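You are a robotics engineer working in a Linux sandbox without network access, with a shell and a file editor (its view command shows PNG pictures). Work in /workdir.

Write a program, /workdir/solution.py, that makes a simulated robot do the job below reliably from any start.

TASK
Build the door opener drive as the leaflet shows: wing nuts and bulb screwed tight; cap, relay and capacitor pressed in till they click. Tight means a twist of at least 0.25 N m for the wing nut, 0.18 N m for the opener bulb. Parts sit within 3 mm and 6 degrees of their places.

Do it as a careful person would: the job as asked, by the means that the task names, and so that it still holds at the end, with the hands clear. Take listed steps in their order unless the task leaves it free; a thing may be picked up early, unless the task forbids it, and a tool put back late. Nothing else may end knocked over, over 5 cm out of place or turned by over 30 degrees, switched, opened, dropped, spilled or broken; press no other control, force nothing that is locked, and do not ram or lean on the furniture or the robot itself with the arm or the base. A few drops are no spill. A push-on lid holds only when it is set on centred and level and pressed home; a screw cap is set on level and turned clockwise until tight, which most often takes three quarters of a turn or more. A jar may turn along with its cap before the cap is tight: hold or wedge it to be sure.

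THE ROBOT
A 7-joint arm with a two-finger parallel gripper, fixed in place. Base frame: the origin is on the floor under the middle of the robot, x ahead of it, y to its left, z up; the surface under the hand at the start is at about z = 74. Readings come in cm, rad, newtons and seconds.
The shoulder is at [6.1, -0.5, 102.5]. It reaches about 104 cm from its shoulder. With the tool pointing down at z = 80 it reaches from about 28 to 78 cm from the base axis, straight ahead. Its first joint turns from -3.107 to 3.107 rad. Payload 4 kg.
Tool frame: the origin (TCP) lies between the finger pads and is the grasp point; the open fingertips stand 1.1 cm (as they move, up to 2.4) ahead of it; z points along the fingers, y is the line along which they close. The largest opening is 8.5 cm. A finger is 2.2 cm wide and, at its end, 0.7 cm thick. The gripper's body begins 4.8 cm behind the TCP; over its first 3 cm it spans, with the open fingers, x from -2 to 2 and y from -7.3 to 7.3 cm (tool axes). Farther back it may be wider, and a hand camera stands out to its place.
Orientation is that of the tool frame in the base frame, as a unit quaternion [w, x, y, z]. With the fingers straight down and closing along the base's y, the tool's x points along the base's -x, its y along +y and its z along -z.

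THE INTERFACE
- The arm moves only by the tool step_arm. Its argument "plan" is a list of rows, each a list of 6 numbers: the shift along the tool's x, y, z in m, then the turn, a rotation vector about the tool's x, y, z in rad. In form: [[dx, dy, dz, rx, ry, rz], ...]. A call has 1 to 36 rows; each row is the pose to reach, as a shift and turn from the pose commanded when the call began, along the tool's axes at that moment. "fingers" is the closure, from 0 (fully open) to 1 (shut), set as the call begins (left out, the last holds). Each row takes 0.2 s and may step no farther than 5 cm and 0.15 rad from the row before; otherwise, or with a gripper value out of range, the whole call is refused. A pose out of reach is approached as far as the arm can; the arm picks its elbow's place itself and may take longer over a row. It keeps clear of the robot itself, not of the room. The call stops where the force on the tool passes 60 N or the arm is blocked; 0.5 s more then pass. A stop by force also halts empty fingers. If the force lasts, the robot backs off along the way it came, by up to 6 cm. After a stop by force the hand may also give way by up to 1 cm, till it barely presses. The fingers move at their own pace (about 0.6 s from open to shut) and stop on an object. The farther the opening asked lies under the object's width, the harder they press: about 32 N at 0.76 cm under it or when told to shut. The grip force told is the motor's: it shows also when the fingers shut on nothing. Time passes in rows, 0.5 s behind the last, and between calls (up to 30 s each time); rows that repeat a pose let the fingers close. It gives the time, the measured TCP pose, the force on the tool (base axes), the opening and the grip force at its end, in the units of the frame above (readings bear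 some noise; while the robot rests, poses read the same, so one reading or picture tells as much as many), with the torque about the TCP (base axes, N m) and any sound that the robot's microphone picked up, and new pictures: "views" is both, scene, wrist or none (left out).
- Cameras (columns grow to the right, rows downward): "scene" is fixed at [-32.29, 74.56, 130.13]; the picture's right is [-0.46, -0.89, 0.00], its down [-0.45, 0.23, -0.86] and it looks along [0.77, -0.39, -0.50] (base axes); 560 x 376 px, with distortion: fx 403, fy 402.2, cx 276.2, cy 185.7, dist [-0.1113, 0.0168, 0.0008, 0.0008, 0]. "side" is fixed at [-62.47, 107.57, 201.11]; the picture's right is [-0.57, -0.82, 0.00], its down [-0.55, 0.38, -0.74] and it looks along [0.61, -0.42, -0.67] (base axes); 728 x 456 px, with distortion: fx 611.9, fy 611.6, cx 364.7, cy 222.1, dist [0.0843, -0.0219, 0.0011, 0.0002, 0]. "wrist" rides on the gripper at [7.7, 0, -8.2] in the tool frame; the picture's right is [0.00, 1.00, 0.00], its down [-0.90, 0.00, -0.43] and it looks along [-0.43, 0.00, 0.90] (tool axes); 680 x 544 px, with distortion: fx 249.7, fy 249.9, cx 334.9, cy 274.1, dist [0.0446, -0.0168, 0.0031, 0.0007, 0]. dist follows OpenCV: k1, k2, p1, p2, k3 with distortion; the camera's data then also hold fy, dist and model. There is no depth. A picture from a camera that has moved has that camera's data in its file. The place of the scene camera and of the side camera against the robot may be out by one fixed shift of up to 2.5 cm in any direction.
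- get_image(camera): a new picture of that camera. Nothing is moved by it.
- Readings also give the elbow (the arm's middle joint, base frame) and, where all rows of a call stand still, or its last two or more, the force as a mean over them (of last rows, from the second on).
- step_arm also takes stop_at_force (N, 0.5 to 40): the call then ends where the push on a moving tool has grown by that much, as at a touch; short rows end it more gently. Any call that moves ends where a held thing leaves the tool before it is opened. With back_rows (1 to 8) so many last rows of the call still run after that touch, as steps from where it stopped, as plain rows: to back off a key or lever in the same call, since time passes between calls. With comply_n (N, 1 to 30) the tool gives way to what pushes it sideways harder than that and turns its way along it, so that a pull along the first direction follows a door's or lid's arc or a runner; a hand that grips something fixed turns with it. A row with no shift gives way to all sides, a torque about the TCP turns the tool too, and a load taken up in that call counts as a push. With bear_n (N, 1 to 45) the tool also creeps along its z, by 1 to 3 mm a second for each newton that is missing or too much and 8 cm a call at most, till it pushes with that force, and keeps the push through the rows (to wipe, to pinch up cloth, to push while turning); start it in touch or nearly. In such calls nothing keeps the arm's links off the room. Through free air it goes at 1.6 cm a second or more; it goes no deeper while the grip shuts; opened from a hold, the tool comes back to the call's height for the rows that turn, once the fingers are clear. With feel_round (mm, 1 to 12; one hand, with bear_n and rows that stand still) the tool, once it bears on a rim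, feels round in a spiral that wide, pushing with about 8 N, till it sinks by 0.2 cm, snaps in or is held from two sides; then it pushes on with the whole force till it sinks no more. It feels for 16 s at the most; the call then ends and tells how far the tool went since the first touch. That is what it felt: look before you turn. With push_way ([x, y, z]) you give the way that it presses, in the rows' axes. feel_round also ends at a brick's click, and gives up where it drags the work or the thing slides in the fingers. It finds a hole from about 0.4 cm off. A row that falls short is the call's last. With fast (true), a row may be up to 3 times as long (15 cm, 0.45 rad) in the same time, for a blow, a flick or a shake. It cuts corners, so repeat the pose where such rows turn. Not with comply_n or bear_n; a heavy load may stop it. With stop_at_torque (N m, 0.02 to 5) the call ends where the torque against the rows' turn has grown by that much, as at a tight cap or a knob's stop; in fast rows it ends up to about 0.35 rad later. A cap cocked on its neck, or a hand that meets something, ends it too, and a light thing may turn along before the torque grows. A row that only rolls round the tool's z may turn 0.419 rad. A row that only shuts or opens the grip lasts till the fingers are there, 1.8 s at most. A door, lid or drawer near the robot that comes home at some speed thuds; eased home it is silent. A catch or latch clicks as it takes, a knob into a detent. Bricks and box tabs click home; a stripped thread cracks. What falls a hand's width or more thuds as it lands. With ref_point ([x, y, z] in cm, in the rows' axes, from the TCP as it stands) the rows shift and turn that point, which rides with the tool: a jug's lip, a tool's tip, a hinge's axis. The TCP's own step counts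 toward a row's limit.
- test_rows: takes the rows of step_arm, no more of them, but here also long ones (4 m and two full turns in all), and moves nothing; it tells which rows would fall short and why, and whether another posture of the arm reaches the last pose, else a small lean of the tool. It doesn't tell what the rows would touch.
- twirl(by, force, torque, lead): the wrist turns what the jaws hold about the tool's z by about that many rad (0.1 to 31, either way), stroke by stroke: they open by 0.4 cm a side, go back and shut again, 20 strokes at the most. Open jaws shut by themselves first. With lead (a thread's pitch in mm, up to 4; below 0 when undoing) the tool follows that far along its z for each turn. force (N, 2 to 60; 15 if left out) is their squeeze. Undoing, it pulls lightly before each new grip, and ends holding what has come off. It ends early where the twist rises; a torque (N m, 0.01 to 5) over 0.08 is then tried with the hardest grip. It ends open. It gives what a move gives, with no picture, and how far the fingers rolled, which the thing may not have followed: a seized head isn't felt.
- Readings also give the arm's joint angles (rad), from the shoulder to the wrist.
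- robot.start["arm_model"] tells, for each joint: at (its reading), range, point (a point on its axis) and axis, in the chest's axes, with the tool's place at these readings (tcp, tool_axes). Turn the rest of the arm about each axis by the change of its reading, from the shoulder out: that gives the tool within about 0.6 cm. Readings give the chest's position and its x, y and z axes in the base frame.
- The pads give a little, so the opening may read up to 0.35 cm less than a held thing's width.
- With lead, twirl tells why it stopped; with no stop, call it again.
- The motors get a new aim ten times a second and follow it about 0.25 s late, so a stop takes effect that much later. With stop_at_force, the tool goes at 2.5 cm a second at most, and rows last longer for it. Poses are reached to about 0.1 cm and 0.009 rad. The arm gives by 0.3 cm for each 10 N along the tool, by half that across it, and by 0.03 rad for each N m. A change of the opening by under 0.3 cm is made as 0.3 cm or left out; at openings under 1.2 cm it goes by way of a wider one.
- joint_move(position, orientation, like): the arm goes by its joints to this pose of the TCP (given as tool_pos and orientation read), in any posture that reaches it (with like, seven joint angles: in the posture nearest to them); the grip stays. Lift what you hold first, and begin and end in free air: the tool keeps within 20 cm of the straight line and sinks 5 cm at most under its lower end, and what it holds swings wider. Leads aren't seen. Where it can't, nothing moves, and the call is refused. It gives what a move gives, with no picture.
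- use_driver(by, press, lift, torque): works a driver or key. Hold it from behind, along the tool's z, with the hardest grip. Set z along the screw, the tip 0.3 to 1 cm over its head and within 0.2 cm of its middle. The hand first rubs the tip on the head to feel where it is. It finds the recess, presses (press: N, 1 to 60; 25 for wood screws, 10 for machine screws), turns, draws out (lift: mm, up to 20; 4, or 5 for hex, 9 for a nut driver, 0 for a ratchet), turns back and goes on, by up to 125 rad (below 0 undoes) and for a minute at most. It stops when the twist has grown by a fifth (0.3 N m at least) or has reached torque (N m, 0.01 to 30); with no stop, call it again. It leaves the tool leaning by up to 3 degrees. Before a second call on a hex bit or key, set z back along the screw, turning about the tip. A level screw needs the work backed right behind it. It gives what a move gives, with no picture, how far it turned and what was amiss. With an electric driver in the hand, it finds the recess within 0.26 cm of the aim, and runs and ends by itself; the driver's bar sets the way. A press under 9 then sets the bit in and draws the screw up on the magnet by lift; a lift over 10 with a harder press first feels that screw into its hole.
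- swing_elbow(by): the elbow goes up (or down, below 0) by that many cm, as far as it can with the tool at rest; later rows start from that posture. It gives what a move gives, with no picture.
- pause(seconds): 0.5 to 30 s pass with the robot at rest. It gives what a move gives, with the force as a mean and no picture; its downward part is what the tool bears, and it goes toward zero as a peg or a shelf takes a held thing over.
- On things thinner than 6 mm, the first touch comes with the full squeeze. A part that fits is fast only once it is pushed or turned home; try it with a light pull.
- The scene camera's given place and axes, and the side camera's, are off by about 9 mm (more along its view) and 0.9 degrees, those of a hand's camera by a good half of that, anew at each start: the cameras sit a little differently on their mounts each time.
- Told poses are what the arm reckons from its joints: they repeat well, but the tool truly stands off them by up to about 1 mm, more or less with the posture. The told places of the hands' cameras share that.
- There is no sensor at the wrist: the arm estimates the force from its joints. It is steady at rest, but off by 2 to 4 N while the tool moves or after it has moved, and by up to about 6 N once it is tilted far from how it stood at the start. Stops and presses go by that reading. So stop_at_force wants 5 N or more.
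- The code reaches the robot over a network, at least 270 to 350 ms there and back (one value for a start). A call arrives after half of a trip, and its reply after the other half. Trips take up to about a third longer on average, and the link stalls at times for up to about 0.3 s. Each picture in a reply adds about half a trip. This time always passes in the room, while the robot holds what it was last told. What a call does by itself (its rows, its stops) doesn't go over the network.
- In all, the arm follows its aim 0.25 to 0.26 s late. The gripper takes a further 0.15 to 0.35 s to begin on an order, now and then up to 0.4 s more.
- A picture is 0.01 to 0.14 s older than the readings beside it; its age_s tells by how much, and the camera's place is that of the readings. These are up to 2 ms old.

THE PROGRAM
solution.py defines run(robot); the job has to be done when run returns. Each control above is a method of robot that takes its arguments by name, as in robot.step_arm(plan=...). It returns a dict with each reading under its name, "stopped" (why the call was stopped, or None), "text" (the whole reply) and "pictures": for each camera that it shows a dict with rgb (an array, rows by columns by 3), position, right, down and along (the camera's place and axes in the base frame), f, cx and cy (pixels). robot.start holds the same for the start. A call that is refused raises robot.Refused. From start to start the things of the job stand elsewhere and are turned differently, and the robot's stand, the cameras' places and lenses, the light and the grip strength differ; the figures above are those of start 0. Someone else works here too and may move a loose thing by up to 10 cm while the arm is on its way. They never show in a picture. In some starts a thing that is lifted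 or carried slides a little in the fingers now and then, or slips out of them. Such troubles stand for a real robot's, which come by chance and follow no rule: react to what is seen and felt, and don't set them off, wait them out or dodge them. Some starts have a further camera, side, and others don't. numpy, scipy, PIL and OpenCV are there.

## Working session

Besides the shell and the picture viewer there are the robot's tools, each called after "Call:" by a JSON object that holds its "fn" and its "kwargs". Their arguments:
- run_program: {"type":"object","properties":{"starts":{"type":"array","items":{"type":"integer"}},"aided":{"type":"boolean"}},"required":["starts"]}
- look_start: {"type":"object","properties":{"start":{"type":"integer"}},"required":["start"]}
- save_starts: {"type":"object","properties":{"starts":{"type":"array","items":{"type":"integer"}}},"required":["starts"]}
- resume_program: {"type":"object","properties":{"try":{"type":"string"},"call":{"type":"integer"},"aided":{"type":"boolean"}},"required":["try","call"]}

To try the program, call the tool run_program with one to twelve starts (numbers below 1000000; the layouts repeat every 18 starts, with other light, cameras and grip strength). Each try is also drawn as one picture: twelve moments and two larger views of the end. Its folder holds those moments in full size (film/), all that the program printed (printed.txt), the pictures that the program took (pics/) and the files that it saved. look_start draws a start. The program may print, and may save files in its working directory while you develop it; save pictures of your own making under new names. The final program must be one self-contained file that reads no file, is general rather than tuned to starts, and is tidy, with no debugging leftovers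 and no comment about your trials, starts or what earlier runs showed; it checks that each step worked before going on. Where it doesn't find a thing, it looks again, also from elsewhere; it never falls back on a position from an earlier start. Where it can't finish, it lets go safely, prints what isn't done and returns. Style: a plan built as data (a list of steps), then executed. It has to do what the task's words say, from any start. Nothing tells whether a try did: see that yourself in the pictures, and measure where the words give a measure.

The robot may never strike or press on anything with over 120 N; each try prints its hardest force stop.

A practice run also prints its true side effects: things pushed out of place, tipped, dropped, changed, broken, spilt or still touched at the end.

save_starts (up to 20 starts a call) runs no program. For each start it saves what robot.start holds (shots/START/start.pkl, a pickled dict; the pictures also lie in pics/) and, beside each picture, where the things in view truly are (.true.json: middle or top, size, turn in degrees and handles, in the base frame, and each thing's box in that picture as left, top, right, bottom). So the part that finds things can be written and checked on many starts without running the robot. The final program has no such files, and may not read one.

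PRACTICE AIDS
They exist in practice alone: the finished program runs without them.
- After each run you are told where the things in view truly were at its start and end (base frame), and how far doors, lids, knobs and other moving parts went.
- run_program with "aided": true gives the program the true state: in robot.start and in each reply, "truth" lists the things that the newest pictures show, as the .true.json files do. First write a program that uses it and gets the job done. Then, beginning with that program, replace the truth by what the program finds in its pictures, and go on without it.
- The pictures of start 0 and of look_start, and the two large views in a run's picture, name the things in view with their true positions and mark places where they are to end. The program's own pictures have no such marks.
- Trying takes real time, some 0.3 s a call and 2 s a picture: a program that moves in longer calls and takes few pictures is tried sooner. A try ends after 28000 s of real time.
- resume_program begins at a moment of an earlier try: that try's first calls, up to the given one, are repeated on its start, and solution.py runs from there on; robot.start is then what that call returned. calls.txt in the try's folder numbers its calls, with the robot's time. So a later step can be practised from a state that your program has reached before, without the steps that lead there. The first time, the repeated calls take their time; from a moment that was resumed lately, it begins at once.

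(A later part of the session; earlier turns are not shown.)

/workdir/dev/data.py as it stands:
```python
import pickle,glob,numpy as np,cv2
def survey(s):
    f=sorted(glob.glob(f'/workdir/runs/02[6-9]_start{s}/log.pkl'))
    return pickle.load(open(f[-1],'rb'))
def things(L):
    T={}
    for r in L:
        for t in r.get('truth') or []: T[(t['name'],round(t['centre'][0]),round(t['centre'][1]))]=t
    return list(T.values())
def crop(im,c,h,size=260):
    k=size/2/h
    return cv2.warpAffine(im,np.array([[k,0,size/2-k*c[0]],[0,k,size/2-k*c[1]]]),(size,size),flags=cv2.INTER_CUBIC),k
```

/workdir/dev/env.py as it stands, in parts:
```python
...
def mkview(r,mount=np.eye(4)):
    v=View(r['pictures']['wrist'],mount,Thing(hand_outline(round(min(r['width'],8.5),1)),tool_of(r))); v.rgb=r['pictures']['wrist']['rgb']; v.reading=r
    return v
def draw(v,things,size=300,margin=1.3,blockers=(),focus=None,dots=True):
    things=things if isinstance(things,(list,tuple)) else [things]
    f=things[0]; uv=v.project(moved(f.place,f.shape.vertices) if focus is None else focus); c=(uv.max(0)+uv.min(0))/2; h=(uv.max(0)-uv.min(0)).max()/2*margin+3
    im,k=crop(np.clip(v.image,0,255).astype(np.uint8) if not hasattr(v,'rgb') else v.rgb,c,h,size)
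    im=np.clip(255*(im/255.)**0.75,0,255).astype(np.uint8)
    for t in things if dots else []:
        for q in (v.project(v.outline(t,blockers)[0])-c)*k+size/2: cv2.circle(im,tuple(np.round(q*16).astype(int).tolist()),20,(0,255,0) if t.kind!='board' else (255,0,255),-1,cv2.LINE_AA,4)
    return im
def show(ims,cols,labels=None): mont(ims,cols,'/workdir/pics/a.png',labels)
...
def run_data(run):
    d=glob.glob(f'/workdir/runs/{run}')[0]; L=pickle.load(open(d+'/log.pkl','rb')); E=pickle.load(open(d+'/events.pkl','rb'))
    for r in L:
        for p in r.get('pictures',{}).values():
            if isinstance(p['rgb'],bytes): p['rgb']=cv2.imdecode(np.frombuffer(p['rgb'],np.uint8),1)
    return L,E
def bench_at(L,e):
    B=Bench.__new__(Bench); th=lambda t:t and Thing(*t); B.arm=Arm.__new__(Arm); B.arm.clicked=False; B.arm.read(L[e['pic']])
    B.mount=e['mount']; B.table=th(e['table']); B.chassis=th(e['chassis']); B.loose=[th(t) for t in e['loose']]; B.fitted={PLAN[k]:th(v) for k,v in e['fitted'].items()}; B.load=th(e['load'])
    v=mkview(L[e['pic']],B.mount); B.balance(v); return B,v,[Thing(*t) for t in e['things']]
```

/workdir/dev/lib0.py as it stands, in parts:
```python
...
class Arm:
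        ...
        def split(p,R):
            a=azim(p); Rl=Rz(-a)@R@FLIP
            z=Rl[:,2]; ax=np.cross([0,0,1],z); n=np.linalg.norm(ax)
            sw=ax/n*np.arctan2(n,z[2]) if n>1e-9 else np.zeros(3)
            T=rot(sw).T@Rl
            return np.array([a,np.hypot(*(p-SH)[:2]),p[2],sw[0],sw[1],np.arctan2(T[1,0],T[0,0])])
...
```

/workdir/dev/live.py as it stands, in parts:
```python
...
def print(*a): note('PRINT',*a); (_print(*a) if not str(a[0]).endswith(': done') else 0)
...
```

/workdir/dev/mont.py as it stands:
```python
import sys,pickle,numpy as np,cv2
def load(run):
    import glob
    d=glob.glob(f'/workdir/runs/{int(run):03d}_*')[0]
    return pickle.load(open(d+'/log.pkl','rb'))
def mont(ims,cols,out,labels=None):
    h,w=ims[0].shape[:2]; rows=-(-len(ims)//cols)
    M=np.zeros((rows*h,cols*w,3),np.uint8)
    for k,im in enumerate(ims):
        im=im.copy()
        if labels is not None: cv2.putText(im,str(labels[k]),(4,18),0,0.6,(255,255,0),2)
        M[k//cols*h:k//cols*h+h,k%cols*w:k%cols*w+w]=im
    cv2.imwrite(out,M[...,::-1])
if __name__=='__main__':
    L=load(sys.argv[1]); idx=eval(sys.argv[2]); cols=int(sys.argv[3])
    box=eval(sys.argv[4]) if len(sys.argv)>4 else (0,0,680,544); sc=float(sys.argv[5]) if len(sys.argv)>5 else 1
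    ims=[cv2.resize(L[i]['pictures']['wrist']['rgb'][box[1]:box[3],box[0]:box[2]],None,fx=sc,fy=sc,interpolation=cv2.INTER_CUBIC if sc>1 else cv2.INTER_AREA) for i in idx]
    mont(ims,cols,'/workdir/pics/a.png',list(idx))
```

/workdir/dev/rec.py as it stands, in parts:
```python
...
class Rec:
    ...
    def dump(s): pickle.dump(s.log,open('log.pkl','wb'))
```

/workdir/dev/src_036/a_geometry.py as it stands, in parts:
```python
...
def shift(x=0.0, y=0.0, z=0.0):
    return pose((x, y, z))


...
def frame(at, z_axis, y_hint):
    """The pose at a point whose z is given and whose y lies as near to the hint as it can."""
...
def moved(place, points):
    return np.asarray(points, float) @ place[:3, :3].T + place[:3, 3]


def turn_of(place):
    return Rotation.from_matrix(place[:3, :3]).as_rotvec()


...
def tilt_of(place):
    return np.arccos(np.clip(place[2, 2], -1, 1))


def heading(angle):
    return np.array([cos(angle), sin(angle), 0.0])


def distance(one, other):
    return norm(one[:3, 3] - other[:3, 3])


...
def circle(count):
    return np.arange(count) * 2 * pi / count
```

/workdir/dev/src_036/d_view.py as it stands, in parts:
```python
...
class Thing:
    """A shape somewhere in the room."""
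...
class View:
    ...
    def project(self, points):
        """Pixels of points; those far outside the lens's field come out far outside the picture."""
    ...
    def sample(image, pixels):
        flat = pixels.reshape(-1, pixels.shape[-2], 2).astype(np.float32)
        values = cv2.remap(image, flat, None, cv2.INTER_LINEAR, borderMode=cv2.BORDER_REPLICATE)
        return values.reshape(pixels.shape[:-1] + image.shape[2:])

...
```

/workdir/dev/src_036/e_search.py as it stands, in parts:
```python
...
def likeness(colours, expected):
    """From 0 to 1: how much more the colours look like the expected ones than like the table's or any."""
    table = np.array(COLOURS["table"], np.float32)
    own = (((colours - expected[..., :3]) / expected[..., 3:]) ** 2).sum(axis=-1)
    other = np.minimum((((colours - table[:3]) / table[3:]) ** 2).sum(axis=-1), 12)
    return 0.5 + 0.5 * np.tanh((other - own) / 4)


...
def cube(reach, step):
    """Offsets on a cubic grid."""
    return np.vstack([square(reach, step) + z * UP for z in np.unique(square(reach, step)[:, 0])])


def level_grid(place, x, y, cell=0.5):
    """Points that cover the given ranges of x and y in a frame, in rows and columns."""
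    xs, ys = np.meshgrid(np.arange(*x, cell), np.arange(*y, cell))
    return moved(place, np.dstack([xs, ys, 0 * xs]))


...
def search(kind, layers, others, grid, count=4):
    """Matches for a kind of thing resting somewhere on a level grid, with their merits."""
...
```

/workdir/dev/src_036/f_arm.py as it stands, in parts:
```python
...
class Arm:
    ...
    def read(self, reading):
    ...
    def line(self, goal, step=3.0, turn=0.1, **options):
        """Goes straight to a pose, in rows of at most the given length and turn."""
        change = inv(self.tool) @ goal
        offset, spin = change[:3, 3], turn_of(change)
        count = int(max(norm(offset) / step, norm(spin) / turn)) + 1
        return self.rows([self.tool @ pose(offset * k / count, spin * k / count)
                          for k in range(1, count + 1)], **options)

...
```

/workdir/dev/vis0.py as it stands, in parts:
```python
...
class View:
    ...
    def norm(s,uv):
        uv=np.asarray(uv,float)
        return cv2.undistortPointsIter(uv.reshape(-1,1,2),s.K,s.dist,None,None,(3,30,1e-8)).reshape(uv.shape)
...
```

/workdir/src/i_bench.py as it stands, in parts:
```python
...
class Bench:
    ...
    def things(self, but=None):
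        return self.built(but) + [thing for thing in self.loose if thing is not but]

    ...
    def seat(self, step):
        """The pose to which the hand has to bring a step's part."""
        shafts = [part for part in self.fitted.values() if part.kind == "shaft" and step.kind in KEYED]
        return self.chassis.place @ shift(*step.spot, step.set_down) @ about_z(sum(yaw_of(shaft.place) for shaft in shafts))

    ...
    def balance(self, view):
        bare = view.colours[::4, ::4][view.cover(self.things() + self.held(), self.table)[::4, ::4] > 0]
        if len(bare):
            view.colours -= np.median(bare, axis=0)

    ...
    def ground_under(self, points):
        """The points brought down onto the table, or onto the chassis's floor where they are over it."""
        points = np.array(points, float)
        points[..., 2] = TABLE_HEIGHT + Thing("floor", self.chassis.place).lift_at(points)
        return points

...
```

View /workdir/pics/a.png

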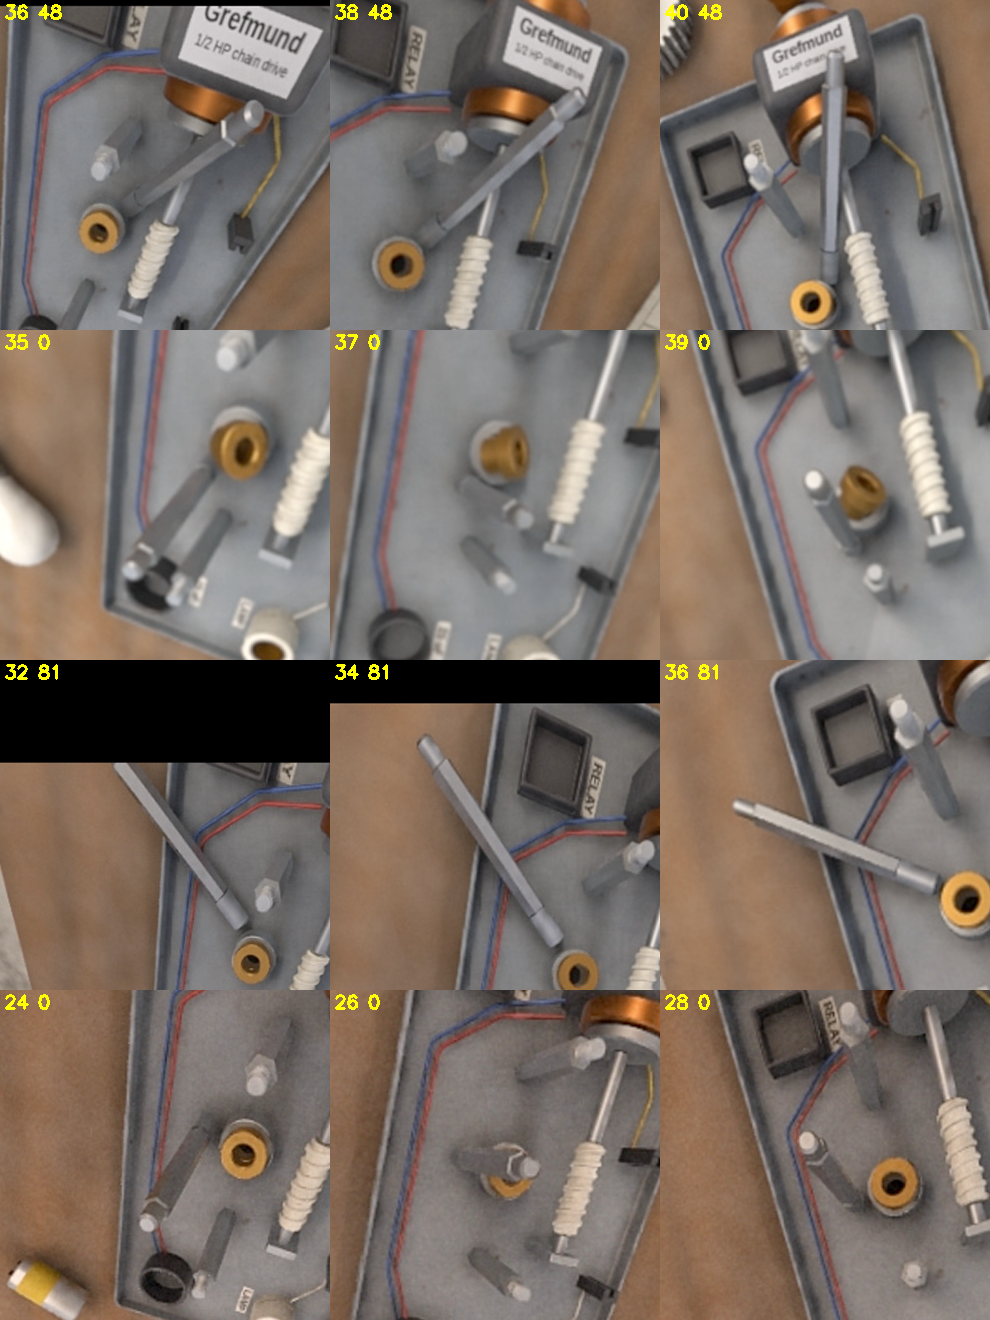

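```bash
cd /workdir; python -c "import cv2;print(cv2.__version__, hasattr(cv2,'createLineSegmentDetector'))"; cat > /tmp/s.py <<'E'
import re,glob,collections,numpy as np
F=collections.defaultdict(list);Ld=collections.defaultdict(list)
for f in sorted(glob.glob('/workdir/runs/03[0-9]_*/log.txt')):
    step=None
    for l in open(f):
        m=re.search(r' step (.*)',l)
        if m: step=m[1]
        m=re.search(r' (fitted .*?|load) ([\d.]+) <.*?tilt([\d.]+).*?(?:err\[(.*?)\] t(\d+).*?)?> (pic\d+)',l)
        if m:
            err=np.linalg.norm(np.array(m[4].split(),float)) if m[4] else 0
            (F if m[1]!='load' else Ld)[step].append((float(m[2]),round(err,1),m[5],f.split('/')[3][:3]+f.split('/')[3][9:],m[6]))
for name,D in (('fitted',F),('load',Ld)):
    print(name)
    for k,v in D.items():
        v.sort(); good=[x[0] for x in v if x[1]<0.35]
        print(' ',k,len(v),np.percentile(good,[0,5,50]).round(2),'bad:',[x[:4] for x in v if x[1]>=0.35][:5])
E
python /tmp/s.py
```

```text
4.12.0 True
fitted
  lower bearing 34 [0.62 0.64 0.72] bad: [(0.38, np.float64(1.0), '50', '0363'), (0.71, np.float64(0.4), '0', '0304')]
  shaft 26 [0.4  0.44 0.52] bad: []
  gear 25 [0.47 0.48 0.55] bad: []
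  spacer 25 [0.34 0.39 0.44] bad: []
  bridge 23 [0.7  0.72 0.75] bad: []
  left wing nut 23 [0.28 0.36 0.55] bad: []
  right wing nut 19 [0.34 0.36 0.54] bad: []
  upper bearing 18 [0.58 0.63 0.68] bad: []
  sprocket 18 [0.37 0.4  0.46] bad: []
  cap 27 [0.5  0.54 0.62] bad: [(0.34, np.float64(13.6), '88', '03224'), (0.34, np.float64(13.6), '88', '03224'), (0.36, np.float64(13.6), '88', '03224'), (0.37, np.float64(13.6), '88', '03224'), (0.38, np.float64(13.6), '88', '03224')]
  board 21 [0.65 0.66 0.71] bad: []
  bulb 45 [0.66 0.68 0.75] bad: []
  capacitor 23 [0.54 0.57 0.76] bad: []
  relay 26 [0.28 0.69 0.74] bad: [(0.24, np.float64(0.4), '161', '03411'), (0.31, np.float64(0.4), '163', '03411'), (0.32, np.float64(0.4), '162', '03411')]
load
  lower bearing 42 [0.29 0.55 0.63] bad: [(0.41, np.float64(0.9), '34', '0363')]
  shaft 31 [0.45 0.46 0.54] bad: [(0.24, np.float64(0.5), '2', '0349')]
  gear 30 [0.27 0.34 0.44] bad: []
  spacer 32 [0.34 0.44 0.53] bad: [(0.17, np.float64(0.4), '0', '0347')]
  bridge 30 [0.51 0.54 0.64] bad: []
  left wing nut 30 [0.4  0.41 0.51] bad: []
  right wing nut 24 [0.39 0.47 0.52] bad: []
  upper bearing 23 [0.56 0.59 0.63] bad: []
  sprocket 26 [0.35 0.35 0.43] bad: [(0.39, np.float64(0.4), '0', '03112')]
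  cap 26 [0.38 0.41 0.64] bad: [(0.25, np.float64(4.5), '2', '03224')]
  board 28 [0.74 0.74 0.79] bad: []
  bulb 27 [0.42 0.45 0.57] bad: []
  capacitor 29 [0.52 0.53 0.58] bad: [(0.25, np.float64(0.9), '111', '0332')]
  relay 33 [0.4  0.46 0.58] bad: [(0.36, np.float64(0.9), '178', '03411'), (0.62, np.float64(0.4), '0', '03217')]
```

```bash
cd /workdir; cat > /tmp/t.py <<'E'
exec(open('/workdir/dev/env.py').read())
ims=[];lab=[]
for run,ks in (('036_start0',(36,38,40)),('036_start3',(35,37,39)),('036_start4',(32,34,36)),('036_start6',(24,26,28))):
  L,E=run_data(run)
  for k in ks:
    v=mkview(L[k],E[-1]['mount']); c=[t for t in L[k]['truth'] if t['name']=='drive shaft']
    b=v.colours[...,0]; g=np.clip(128+200*(b-np.median(b)),0,255).astype(np.uint8)
    e=cv2.createLineSegmentDetector().detect(g)[0].reshape(-1,2,2); e=e[norm(e[:,0]-e[:,1],axis=1)>18]
    v.rgb=v.rgb.copy()
    for a,b in e: cv2.line(v.rgb,tuple(a.round().astype(int).tolist()),tuple(b.round().astype(int).tolist()),(0,255,0),1)
    t=Thing('shaft',shift(*np.array(c[0]['centre'])-(0,0,6)))
    ims.append(draw(v,t,330,1.2,dots=False,focus=np.array(c[0]['centre'])+cube(4,4))); lab.append(f"{k} {len(e)}")
show(ims,3,lab)
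E
python /tmp/t.py
```

```text
(no output)
```

View /workdir/pics/a.png

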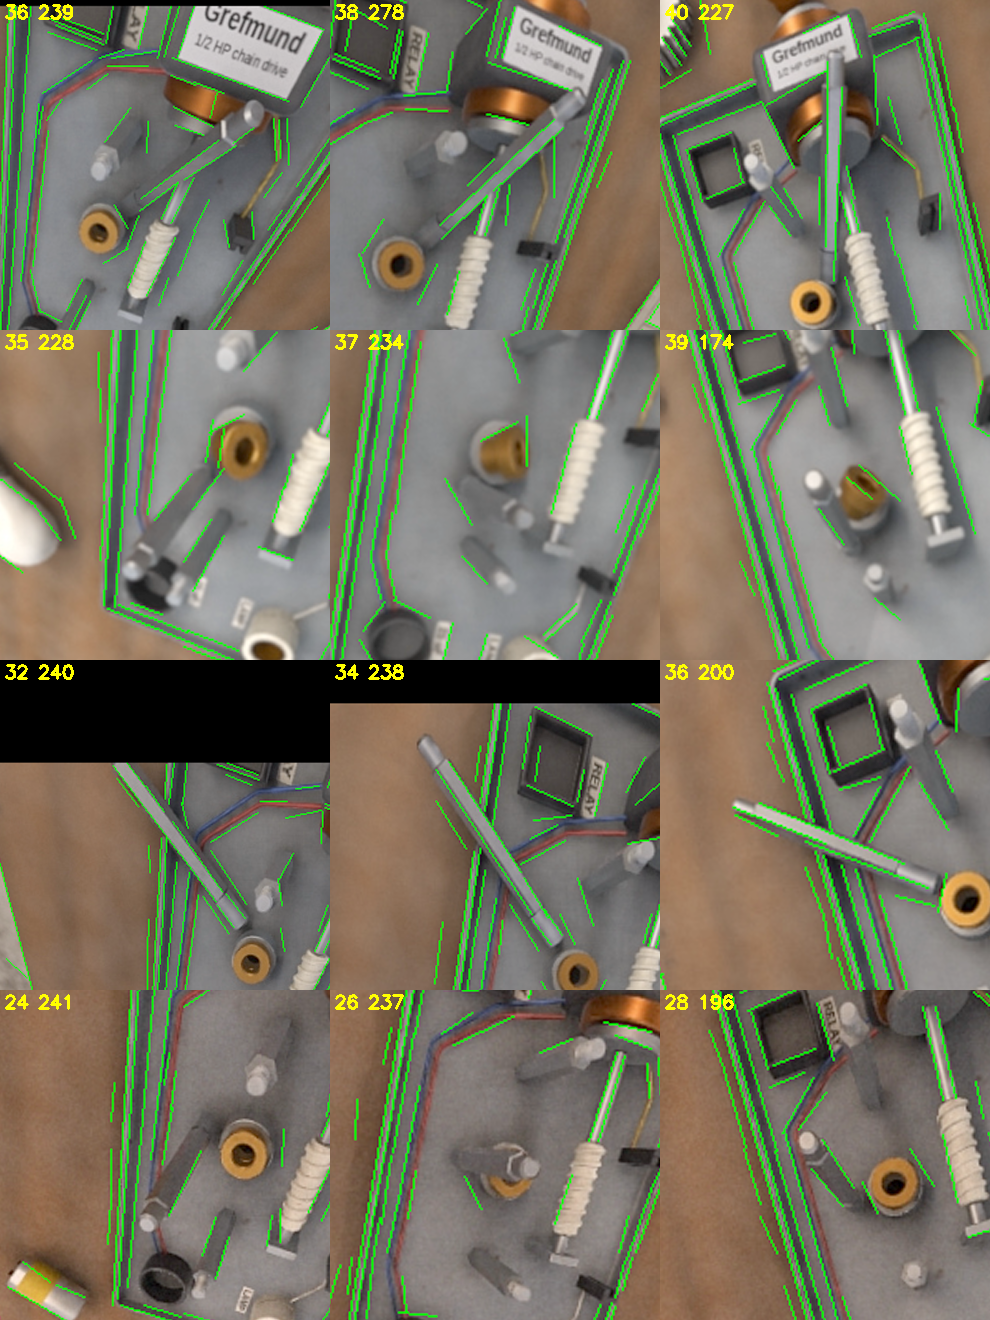

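```bash
cd /workdir; cat > /tmp/t.py <<'E'
exec(open('/workdir/dev/env.py').read())
def grain(view, layer):
    dx, dy = (cv2.Sobel(view.colours[..., 0], -1, *order) / 8 for order in ((1, 0), (0, 1)))
    grey = cv2.erode(likeness(view.colours, np.array(COLOURS["grey"], np.float32)), np.ones((3, 3)))
    weight = layer[..., 3] * grey / (dx * dx + dy * dy + 0.025 ** 2)
    return cv2.GaussianBlur(np.dstack([dy * dy - dx * dx, -2 * dx * dy]) * weight[..., None], (0, 0), 3.5)
def rods(layers, grid, count=6):
    grains = {view: grain(view, layer) for view, layer in layers.items()}
    feet, found = grid.reshape(-1, 3), []
    for tilt in np.linspace(0, pi / 2, 16):
        for side in circle(max(round(60 * sin(tilt)), 1)):
            axis = UP * cos(tilt) + heading(side) * sin(tilt)
            points, score = feet + (0.6 * sin(tilt) * UP + np.linspace(1, 11, 6)[:, None] * axis)[:, None], 0
            for view, image in grains.items():
                pixels = view.project(points)
                u, v = (pixels[-1] - pixels[0]).T
                score += (view.sample(image, pixels).mean(axis=0) * np.c_[u * u - v * v, 2 * u * v]).sum(axis=1) / (u * u + v * v + 400)
            found.append((score.max(), frame(feet[score.argmax()] + 0.6 * sin(tilt) * UP, axis, heading(side + pi / 2))))
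    out = []
    for s, p in sorted(found, key=first, reverse=True):
        t = Thing("shaft", p)
        if len(out) < count and all(norm(t.middle - o.middle) > 2 for _, o in out): out.append((s, t))
    return out
R={}
for run,ks in (('036_start0',(35,36,37)),('036_start3',(34,35,36)),('036_start4',(31,32,33)),('036_start6',(23,24,25))):
  L,E=run_data(run)
  e=[e for e in E if e['pic']>=ks[0] and e['tag']=='find'][0]; B,_,_=bench_at(L,e); B.loose=[t for t in B.loose if t.kind!='shaft']
  V=[mkview(L[k],B.mount) for k in range(ks[0]-3,ks[0]+3)]; [B.balance(v) for v in V]
  c=[t for t in L[ks[0]]['truth'] if t['name']=='drive shaft'][0]; print(run,c['centre'],c['tilt'],[np.round(v.eye-c['centre']) for v in V])
  layers=B.layers(V[3:],B.things()); t0=time.time()
  grid=B.ground_under(level_grid(B.seat(PLAN[1]),(-14,14),(-14,14),0.7))
  out=rods(layers,grid); print(time.time()-t0)
  for s,t in out: print('  ',round(s,3),(t.middle-c['centre']).round(1),round(np.degrees(tilt_of(t.place))))
  R[run]=out
pickle.dump({k:[t.place for s,t in v] for k,v in R.items()},open('/tmp/rods.pkl','wb'))
E
python /tmp/t.py
```

```text
036_start0 [40.7, 43.5, 78.7] 48 [array([-2., 23., 22.]), array([ 6., -2., 19.]), array([-11.,  11.,  18.]), array([ -6., -14.,  22.]), array([-4.,  4., 21.]), array([ 11., -11.,  21.])]
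1.137906551361084
   1.545 [ -1.5 -12.6  -3.7] 90
   1.526 [  0.4 -14.6  -3.7] 90
   1.329 [ -2.3 -11.1  -2.5] 78
   1.251 [ -0.6 -12.1  -1.9] 72
   1.125 [-2.9 -9.6 -0.8] 60
   1.099 [  0.7 -12.5  -0.3] 54
036_start3 [46.3, 31.2, 80.3] 0 [array([-7., 20., 20.]), array([-8.,  5., 17.]), array([-14.,  19.,  17.]), array([-9., -4., 20.]), array([-6., 13., 20.]), array([ 9., -3., 20.])]
1.0262322425842285
   1.467 [-1.  -6.4 -5.3] 90
   1.446 [-4.5 -2.9 -5.3] 90
   1.427 [-6.  -1.5 -5.3] 90
   1.293 [-1.7 -4.9 -4.1] 78
   1.083 [-4.  -1.7 -2.4] 60
   1.053 [-1.3 -3.8 -1.9] 54
036_start4 [30.6, 40.1, 75.9] 81 [array([ 1., 32., 24.]), array([ 2., -1., 23.]), array([-3., 16., 20.]), array([ 2., -8., 24.]), array([ 1.,  9., 25.]), array([18., -4., 25.])]
1.104447364807129
   1.428 [ 6.1 -6.6 -0.9] 90
   1.167 [ 0.2  0.2 -0.9] 90
   1.128 [ 7.4 -6.6  1.5] 66
   1.084 [ 3.8 -0.4 -0.9] 90
   1.07 [ 8.1 -7.8 -0.3] 84
   0.973 [3.2 0.3 1.1] 66
036_start6 [36.6, 38.9, 80.3] 0 [array([-13.,  20.,  20.]), array([ 8.,  9., 16.]), array([-10.,  17.,  17.]), array([-5., -7., 21.]), array([-5., 11., 21.]), array([12., -3., 21.])]
1.0440802574157715
   1.33 [ 0.5 -6.  -5.3] 90
   1.103 [-0.8 -4.  -4.1] 78
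   1.037 [ 1.6 -6.  -2.9] 66
   0.936 [-2.1 -3.6 -5.7] 90
   0.869 [-1.9 -1.9 -1.5] 48
   0.85 [ 2.  -7.3 -4.7] 84
```

```bash
cd /workdir; python - <<'E'
s=open('/tmp/t.py').read()
s=s.replace('''    grey = cv2.erode(likeness(view.colours, np.array(COLOURS["grey"], np.float32)), np.ones((3, 3)))
    weight = layer[..., 3] * grey / (dx * dx + dy * dy + 0.025 ** 2)''','''    grey = norm((view.colours[..., 1:] - COLOURS["grey"][1:3]) / (0.25, 0.06), axis=2) < 1
    weight = cv2.erode(layer[..., 3] * grey, np.ones((5, 5))) / (dx * dx + dy * dy + 0.02 ** 2)
    IM.append(np.dstack([np.clip(weight*(dx*dx+dy*dy)*255,0,255)]*3).astype(np.uint8)[100:450,100:580])''').replace('R={}','R={};IM=[]')+"\nshow(IM,3)"
open('/tmp/t.py','w').write(s)
E
python /tmp/t.py
```

```text
036_start0 [40.7, 43.5, 78.7] 48 [array([-2., 23., 22.]), array([ 6., -2., 19.]), array([-11.,  11.,  18.]), array([ -6., -14.,  22.]), array([-4.,  4., 21.]), array([ 11., -11.,  21.])]
1.0952808856964111
   1.1 [  1.  -15.1  -3.7] 90
   1.068 [-5.  -9.1 -3.7] 90
   0.815 [ 6.8 -3.1 -0.8] 60
   0.788 [-5.2 -7.1 -0.8] 60
   0.775 [-6.6 -4.7  1.4] 24
   0.75 [  2.  -14.3  -0.8] 60
036_start3 [46.3, 31.2, 80.3] 0 [array([-7., 20., 20.]), array([-8.,  5., 17.]), array([-14.,  19.,  17.]), array([-9., -4., 20.]), array([-6., 13., 20.]), array([ 9., -3., 20.])]
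0.9844906330108643
   0.977 [ 3.9  6.6 -2.4] 60
   0.968 [ 4.9  6.4 -5.3] 90
   0.935 [ 5.7  5.  -2.9] 66
   0.933 [-1.  -6.4 -5.3] 90
   0.894 [ 1.9 -9.3 -5.3] 90
   0.889 [-7.5  0.  -5.3] 90
036_start4 [30.6, 40.1, 75.9] 81 [array([ 1., 32., 24.]), array([ 2., -1., 23.]), array([-3., 16., 20.]), array([ 2., -8., 24.]), array([ 1.,  9., 25.]), array([18., -4., 25.])]
1.0973968505859375
   1.04 [ 0.2  0.5 -1.3] 90
   0.973 [ 7.7 -8.1 -0.9] 90
   0.966 [ 2.2  0.8 -1.3] 90
   0.965 [ 4.  -0.4 -0.9] 90
   0.932 [-0.   0.   0.9] 72
   0.886 [13.   4.4  2. ] 60
036_start6 [36.6, 38.9, 80.3] 0 [array([-13.,  20.,  20.]), array([ 8.,  9., 16.]), array([-10.,  17.,  17.]), array([-5., -7., 21.]), array([-5., 11., 21.]), array([12., -3., 21.])]
1.0703420639038086
   0.838 [ 1.5 -7.  -5.3] 90
   0.681 [ 7.4  5.1 -1.5] 48
   0.65 [ 5.1  7.1 -3.5] 72
   0.644 [-0.8 -4.  -4.1] 78
   0.636 [ 8.2  4.9 -4.1] 78
   0.601 [ 1.6 -6.  -2.9] 66
```

View /workdir/pics/a.png

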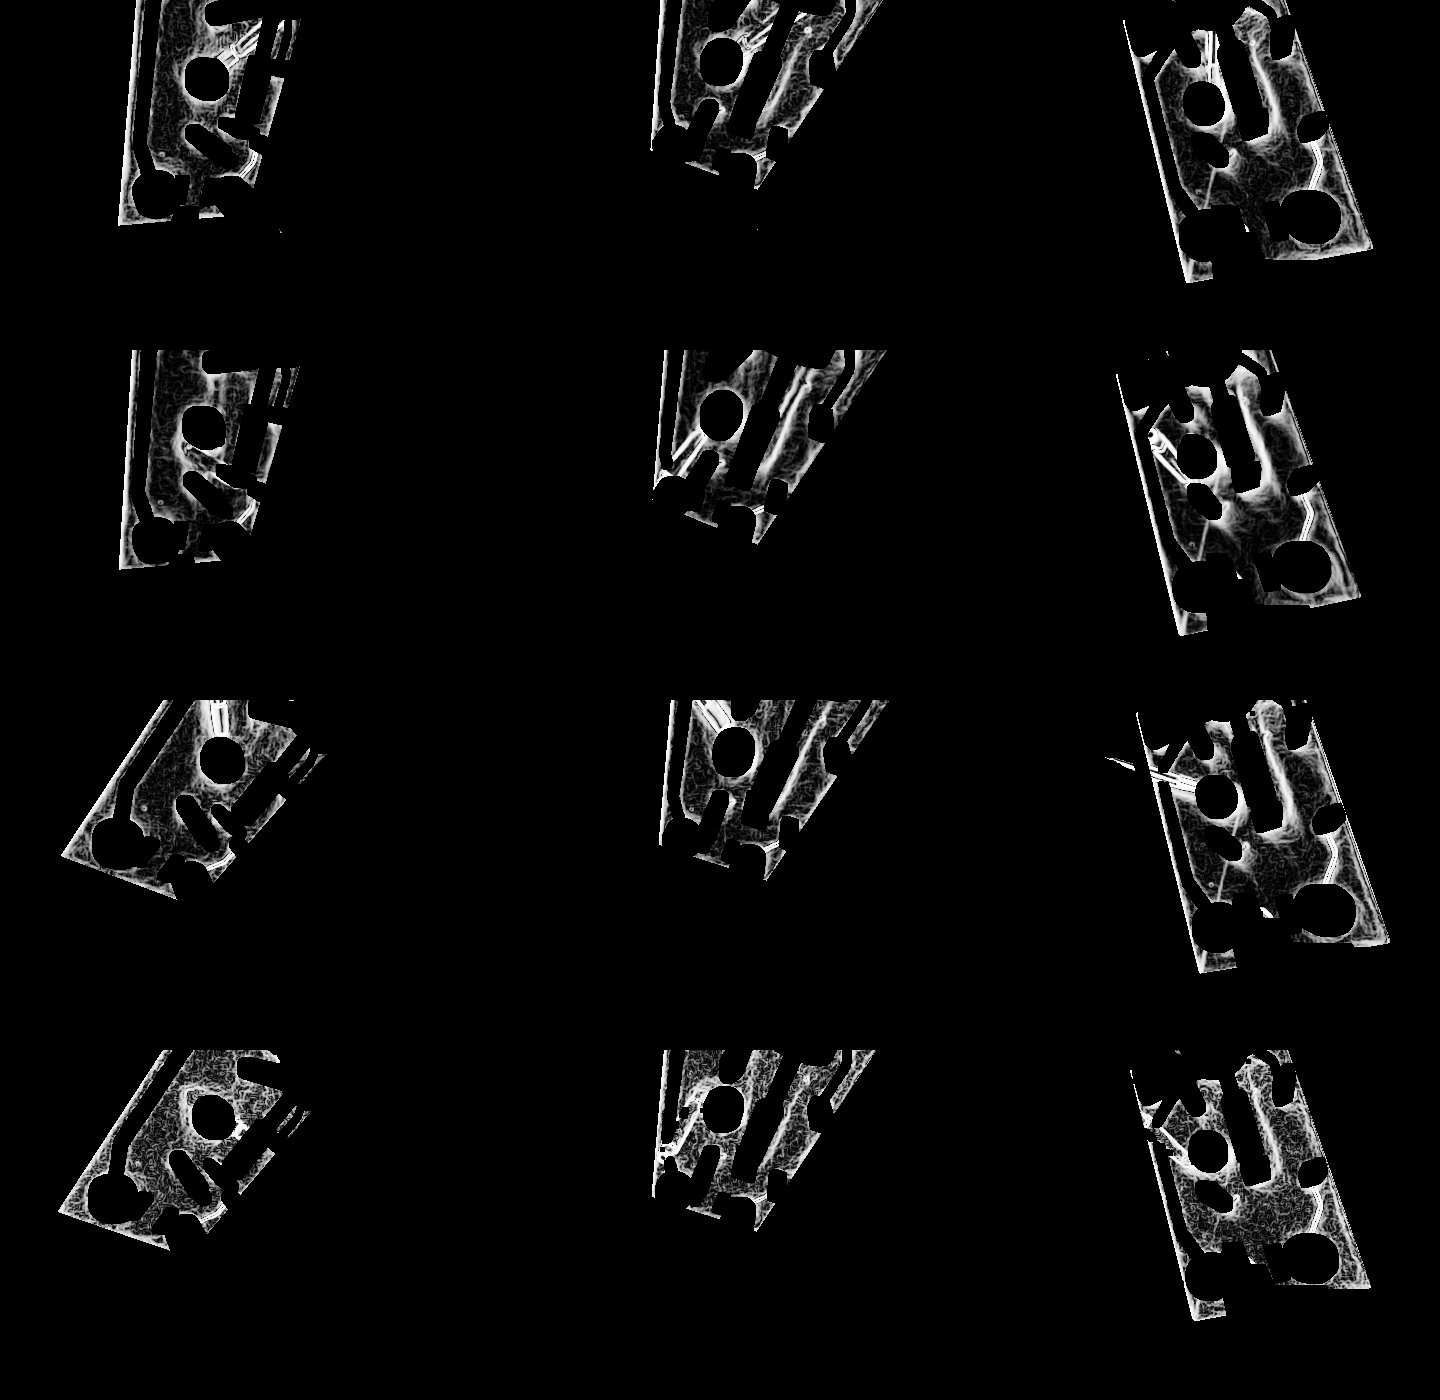

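```bash
cd /workdir; cat > /tmp/t.py <<'E'
exec(open('/workdir/dev/env.py').read())
IM=[]
for run in ('036_start0','036_start3','036_start4','036_start6'):
  L,E=run_data(run); e=[e for e in E if e['tag']=='find' and 'shaft' in e['text']][0]; B,_,_=bench_at(L,e)
  V=[mkview(r,B.mount) for r in L[1:70]]
  n=[e for e in E if e['tag']=='find'][0]['pic']
  for k in range(n-4,n):
    a=V[k]; j=min(range(n+3,len(V)),key=lambda j:distance(a.camera,V[j].camera)+10*norm(turn_of(inv(a.camera)@V[j].camera))); b=V[j]
    print(run,k+1,j+1,round(distance(a.camera,b.camera),2),round(norm(turn_of(inv(a.camera)@b.camera)),3))
    P=moved(B.chassis.place,[(x,y,1.5) for x in (-16,0,16) for y in (-9,0,9)])
    H=cv2.findHomography(a.project(P),b.project(P))[0]
    w=cv2.warpPerspective(a.colours,H,(680,544)); d=b.colours-w; d-=np.median(d[150:400,200:500],axis=(0,1))
    c=b.project(B.chassis.place[:3,3][None])[0].astype(int)
    IM.append(np.dstack([np.clip(norm(d*(1,0.7,2),axis=2)*800,0,255)]*3).astype(np.uint8)[max(c[1]-170,0):max(c[1]-170,0)+340,c[0]-170:c[0]+170])
show(IM,4)
E
python /tmp/t.py
```

```text
036_start0 10 44 0.54 0.012
036_start0 11 45 0.75 0.008
036_start0 12 46 0.67 0.013
036_start0 13 47 0.45 0.01
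036_start3 10 43 0.97 0.012
036_start3 11 44 1.06 0.009
036_start3 12 45 0.96 0.006
036_start3 13 46 0.8 0.012
036_start4 10 40 1.04 0.009
036_start4 11 41 0.89 0.02
036_start4 12 42 1.0 0.012
036_start4 13 43 1.09 0.004
036_start6 10 32 0.37 0.015
036_start6 11 64 0.47 0.004
036_start6 12 65 0.35 0.006
036_start6 13 66 0.44 0.014
```

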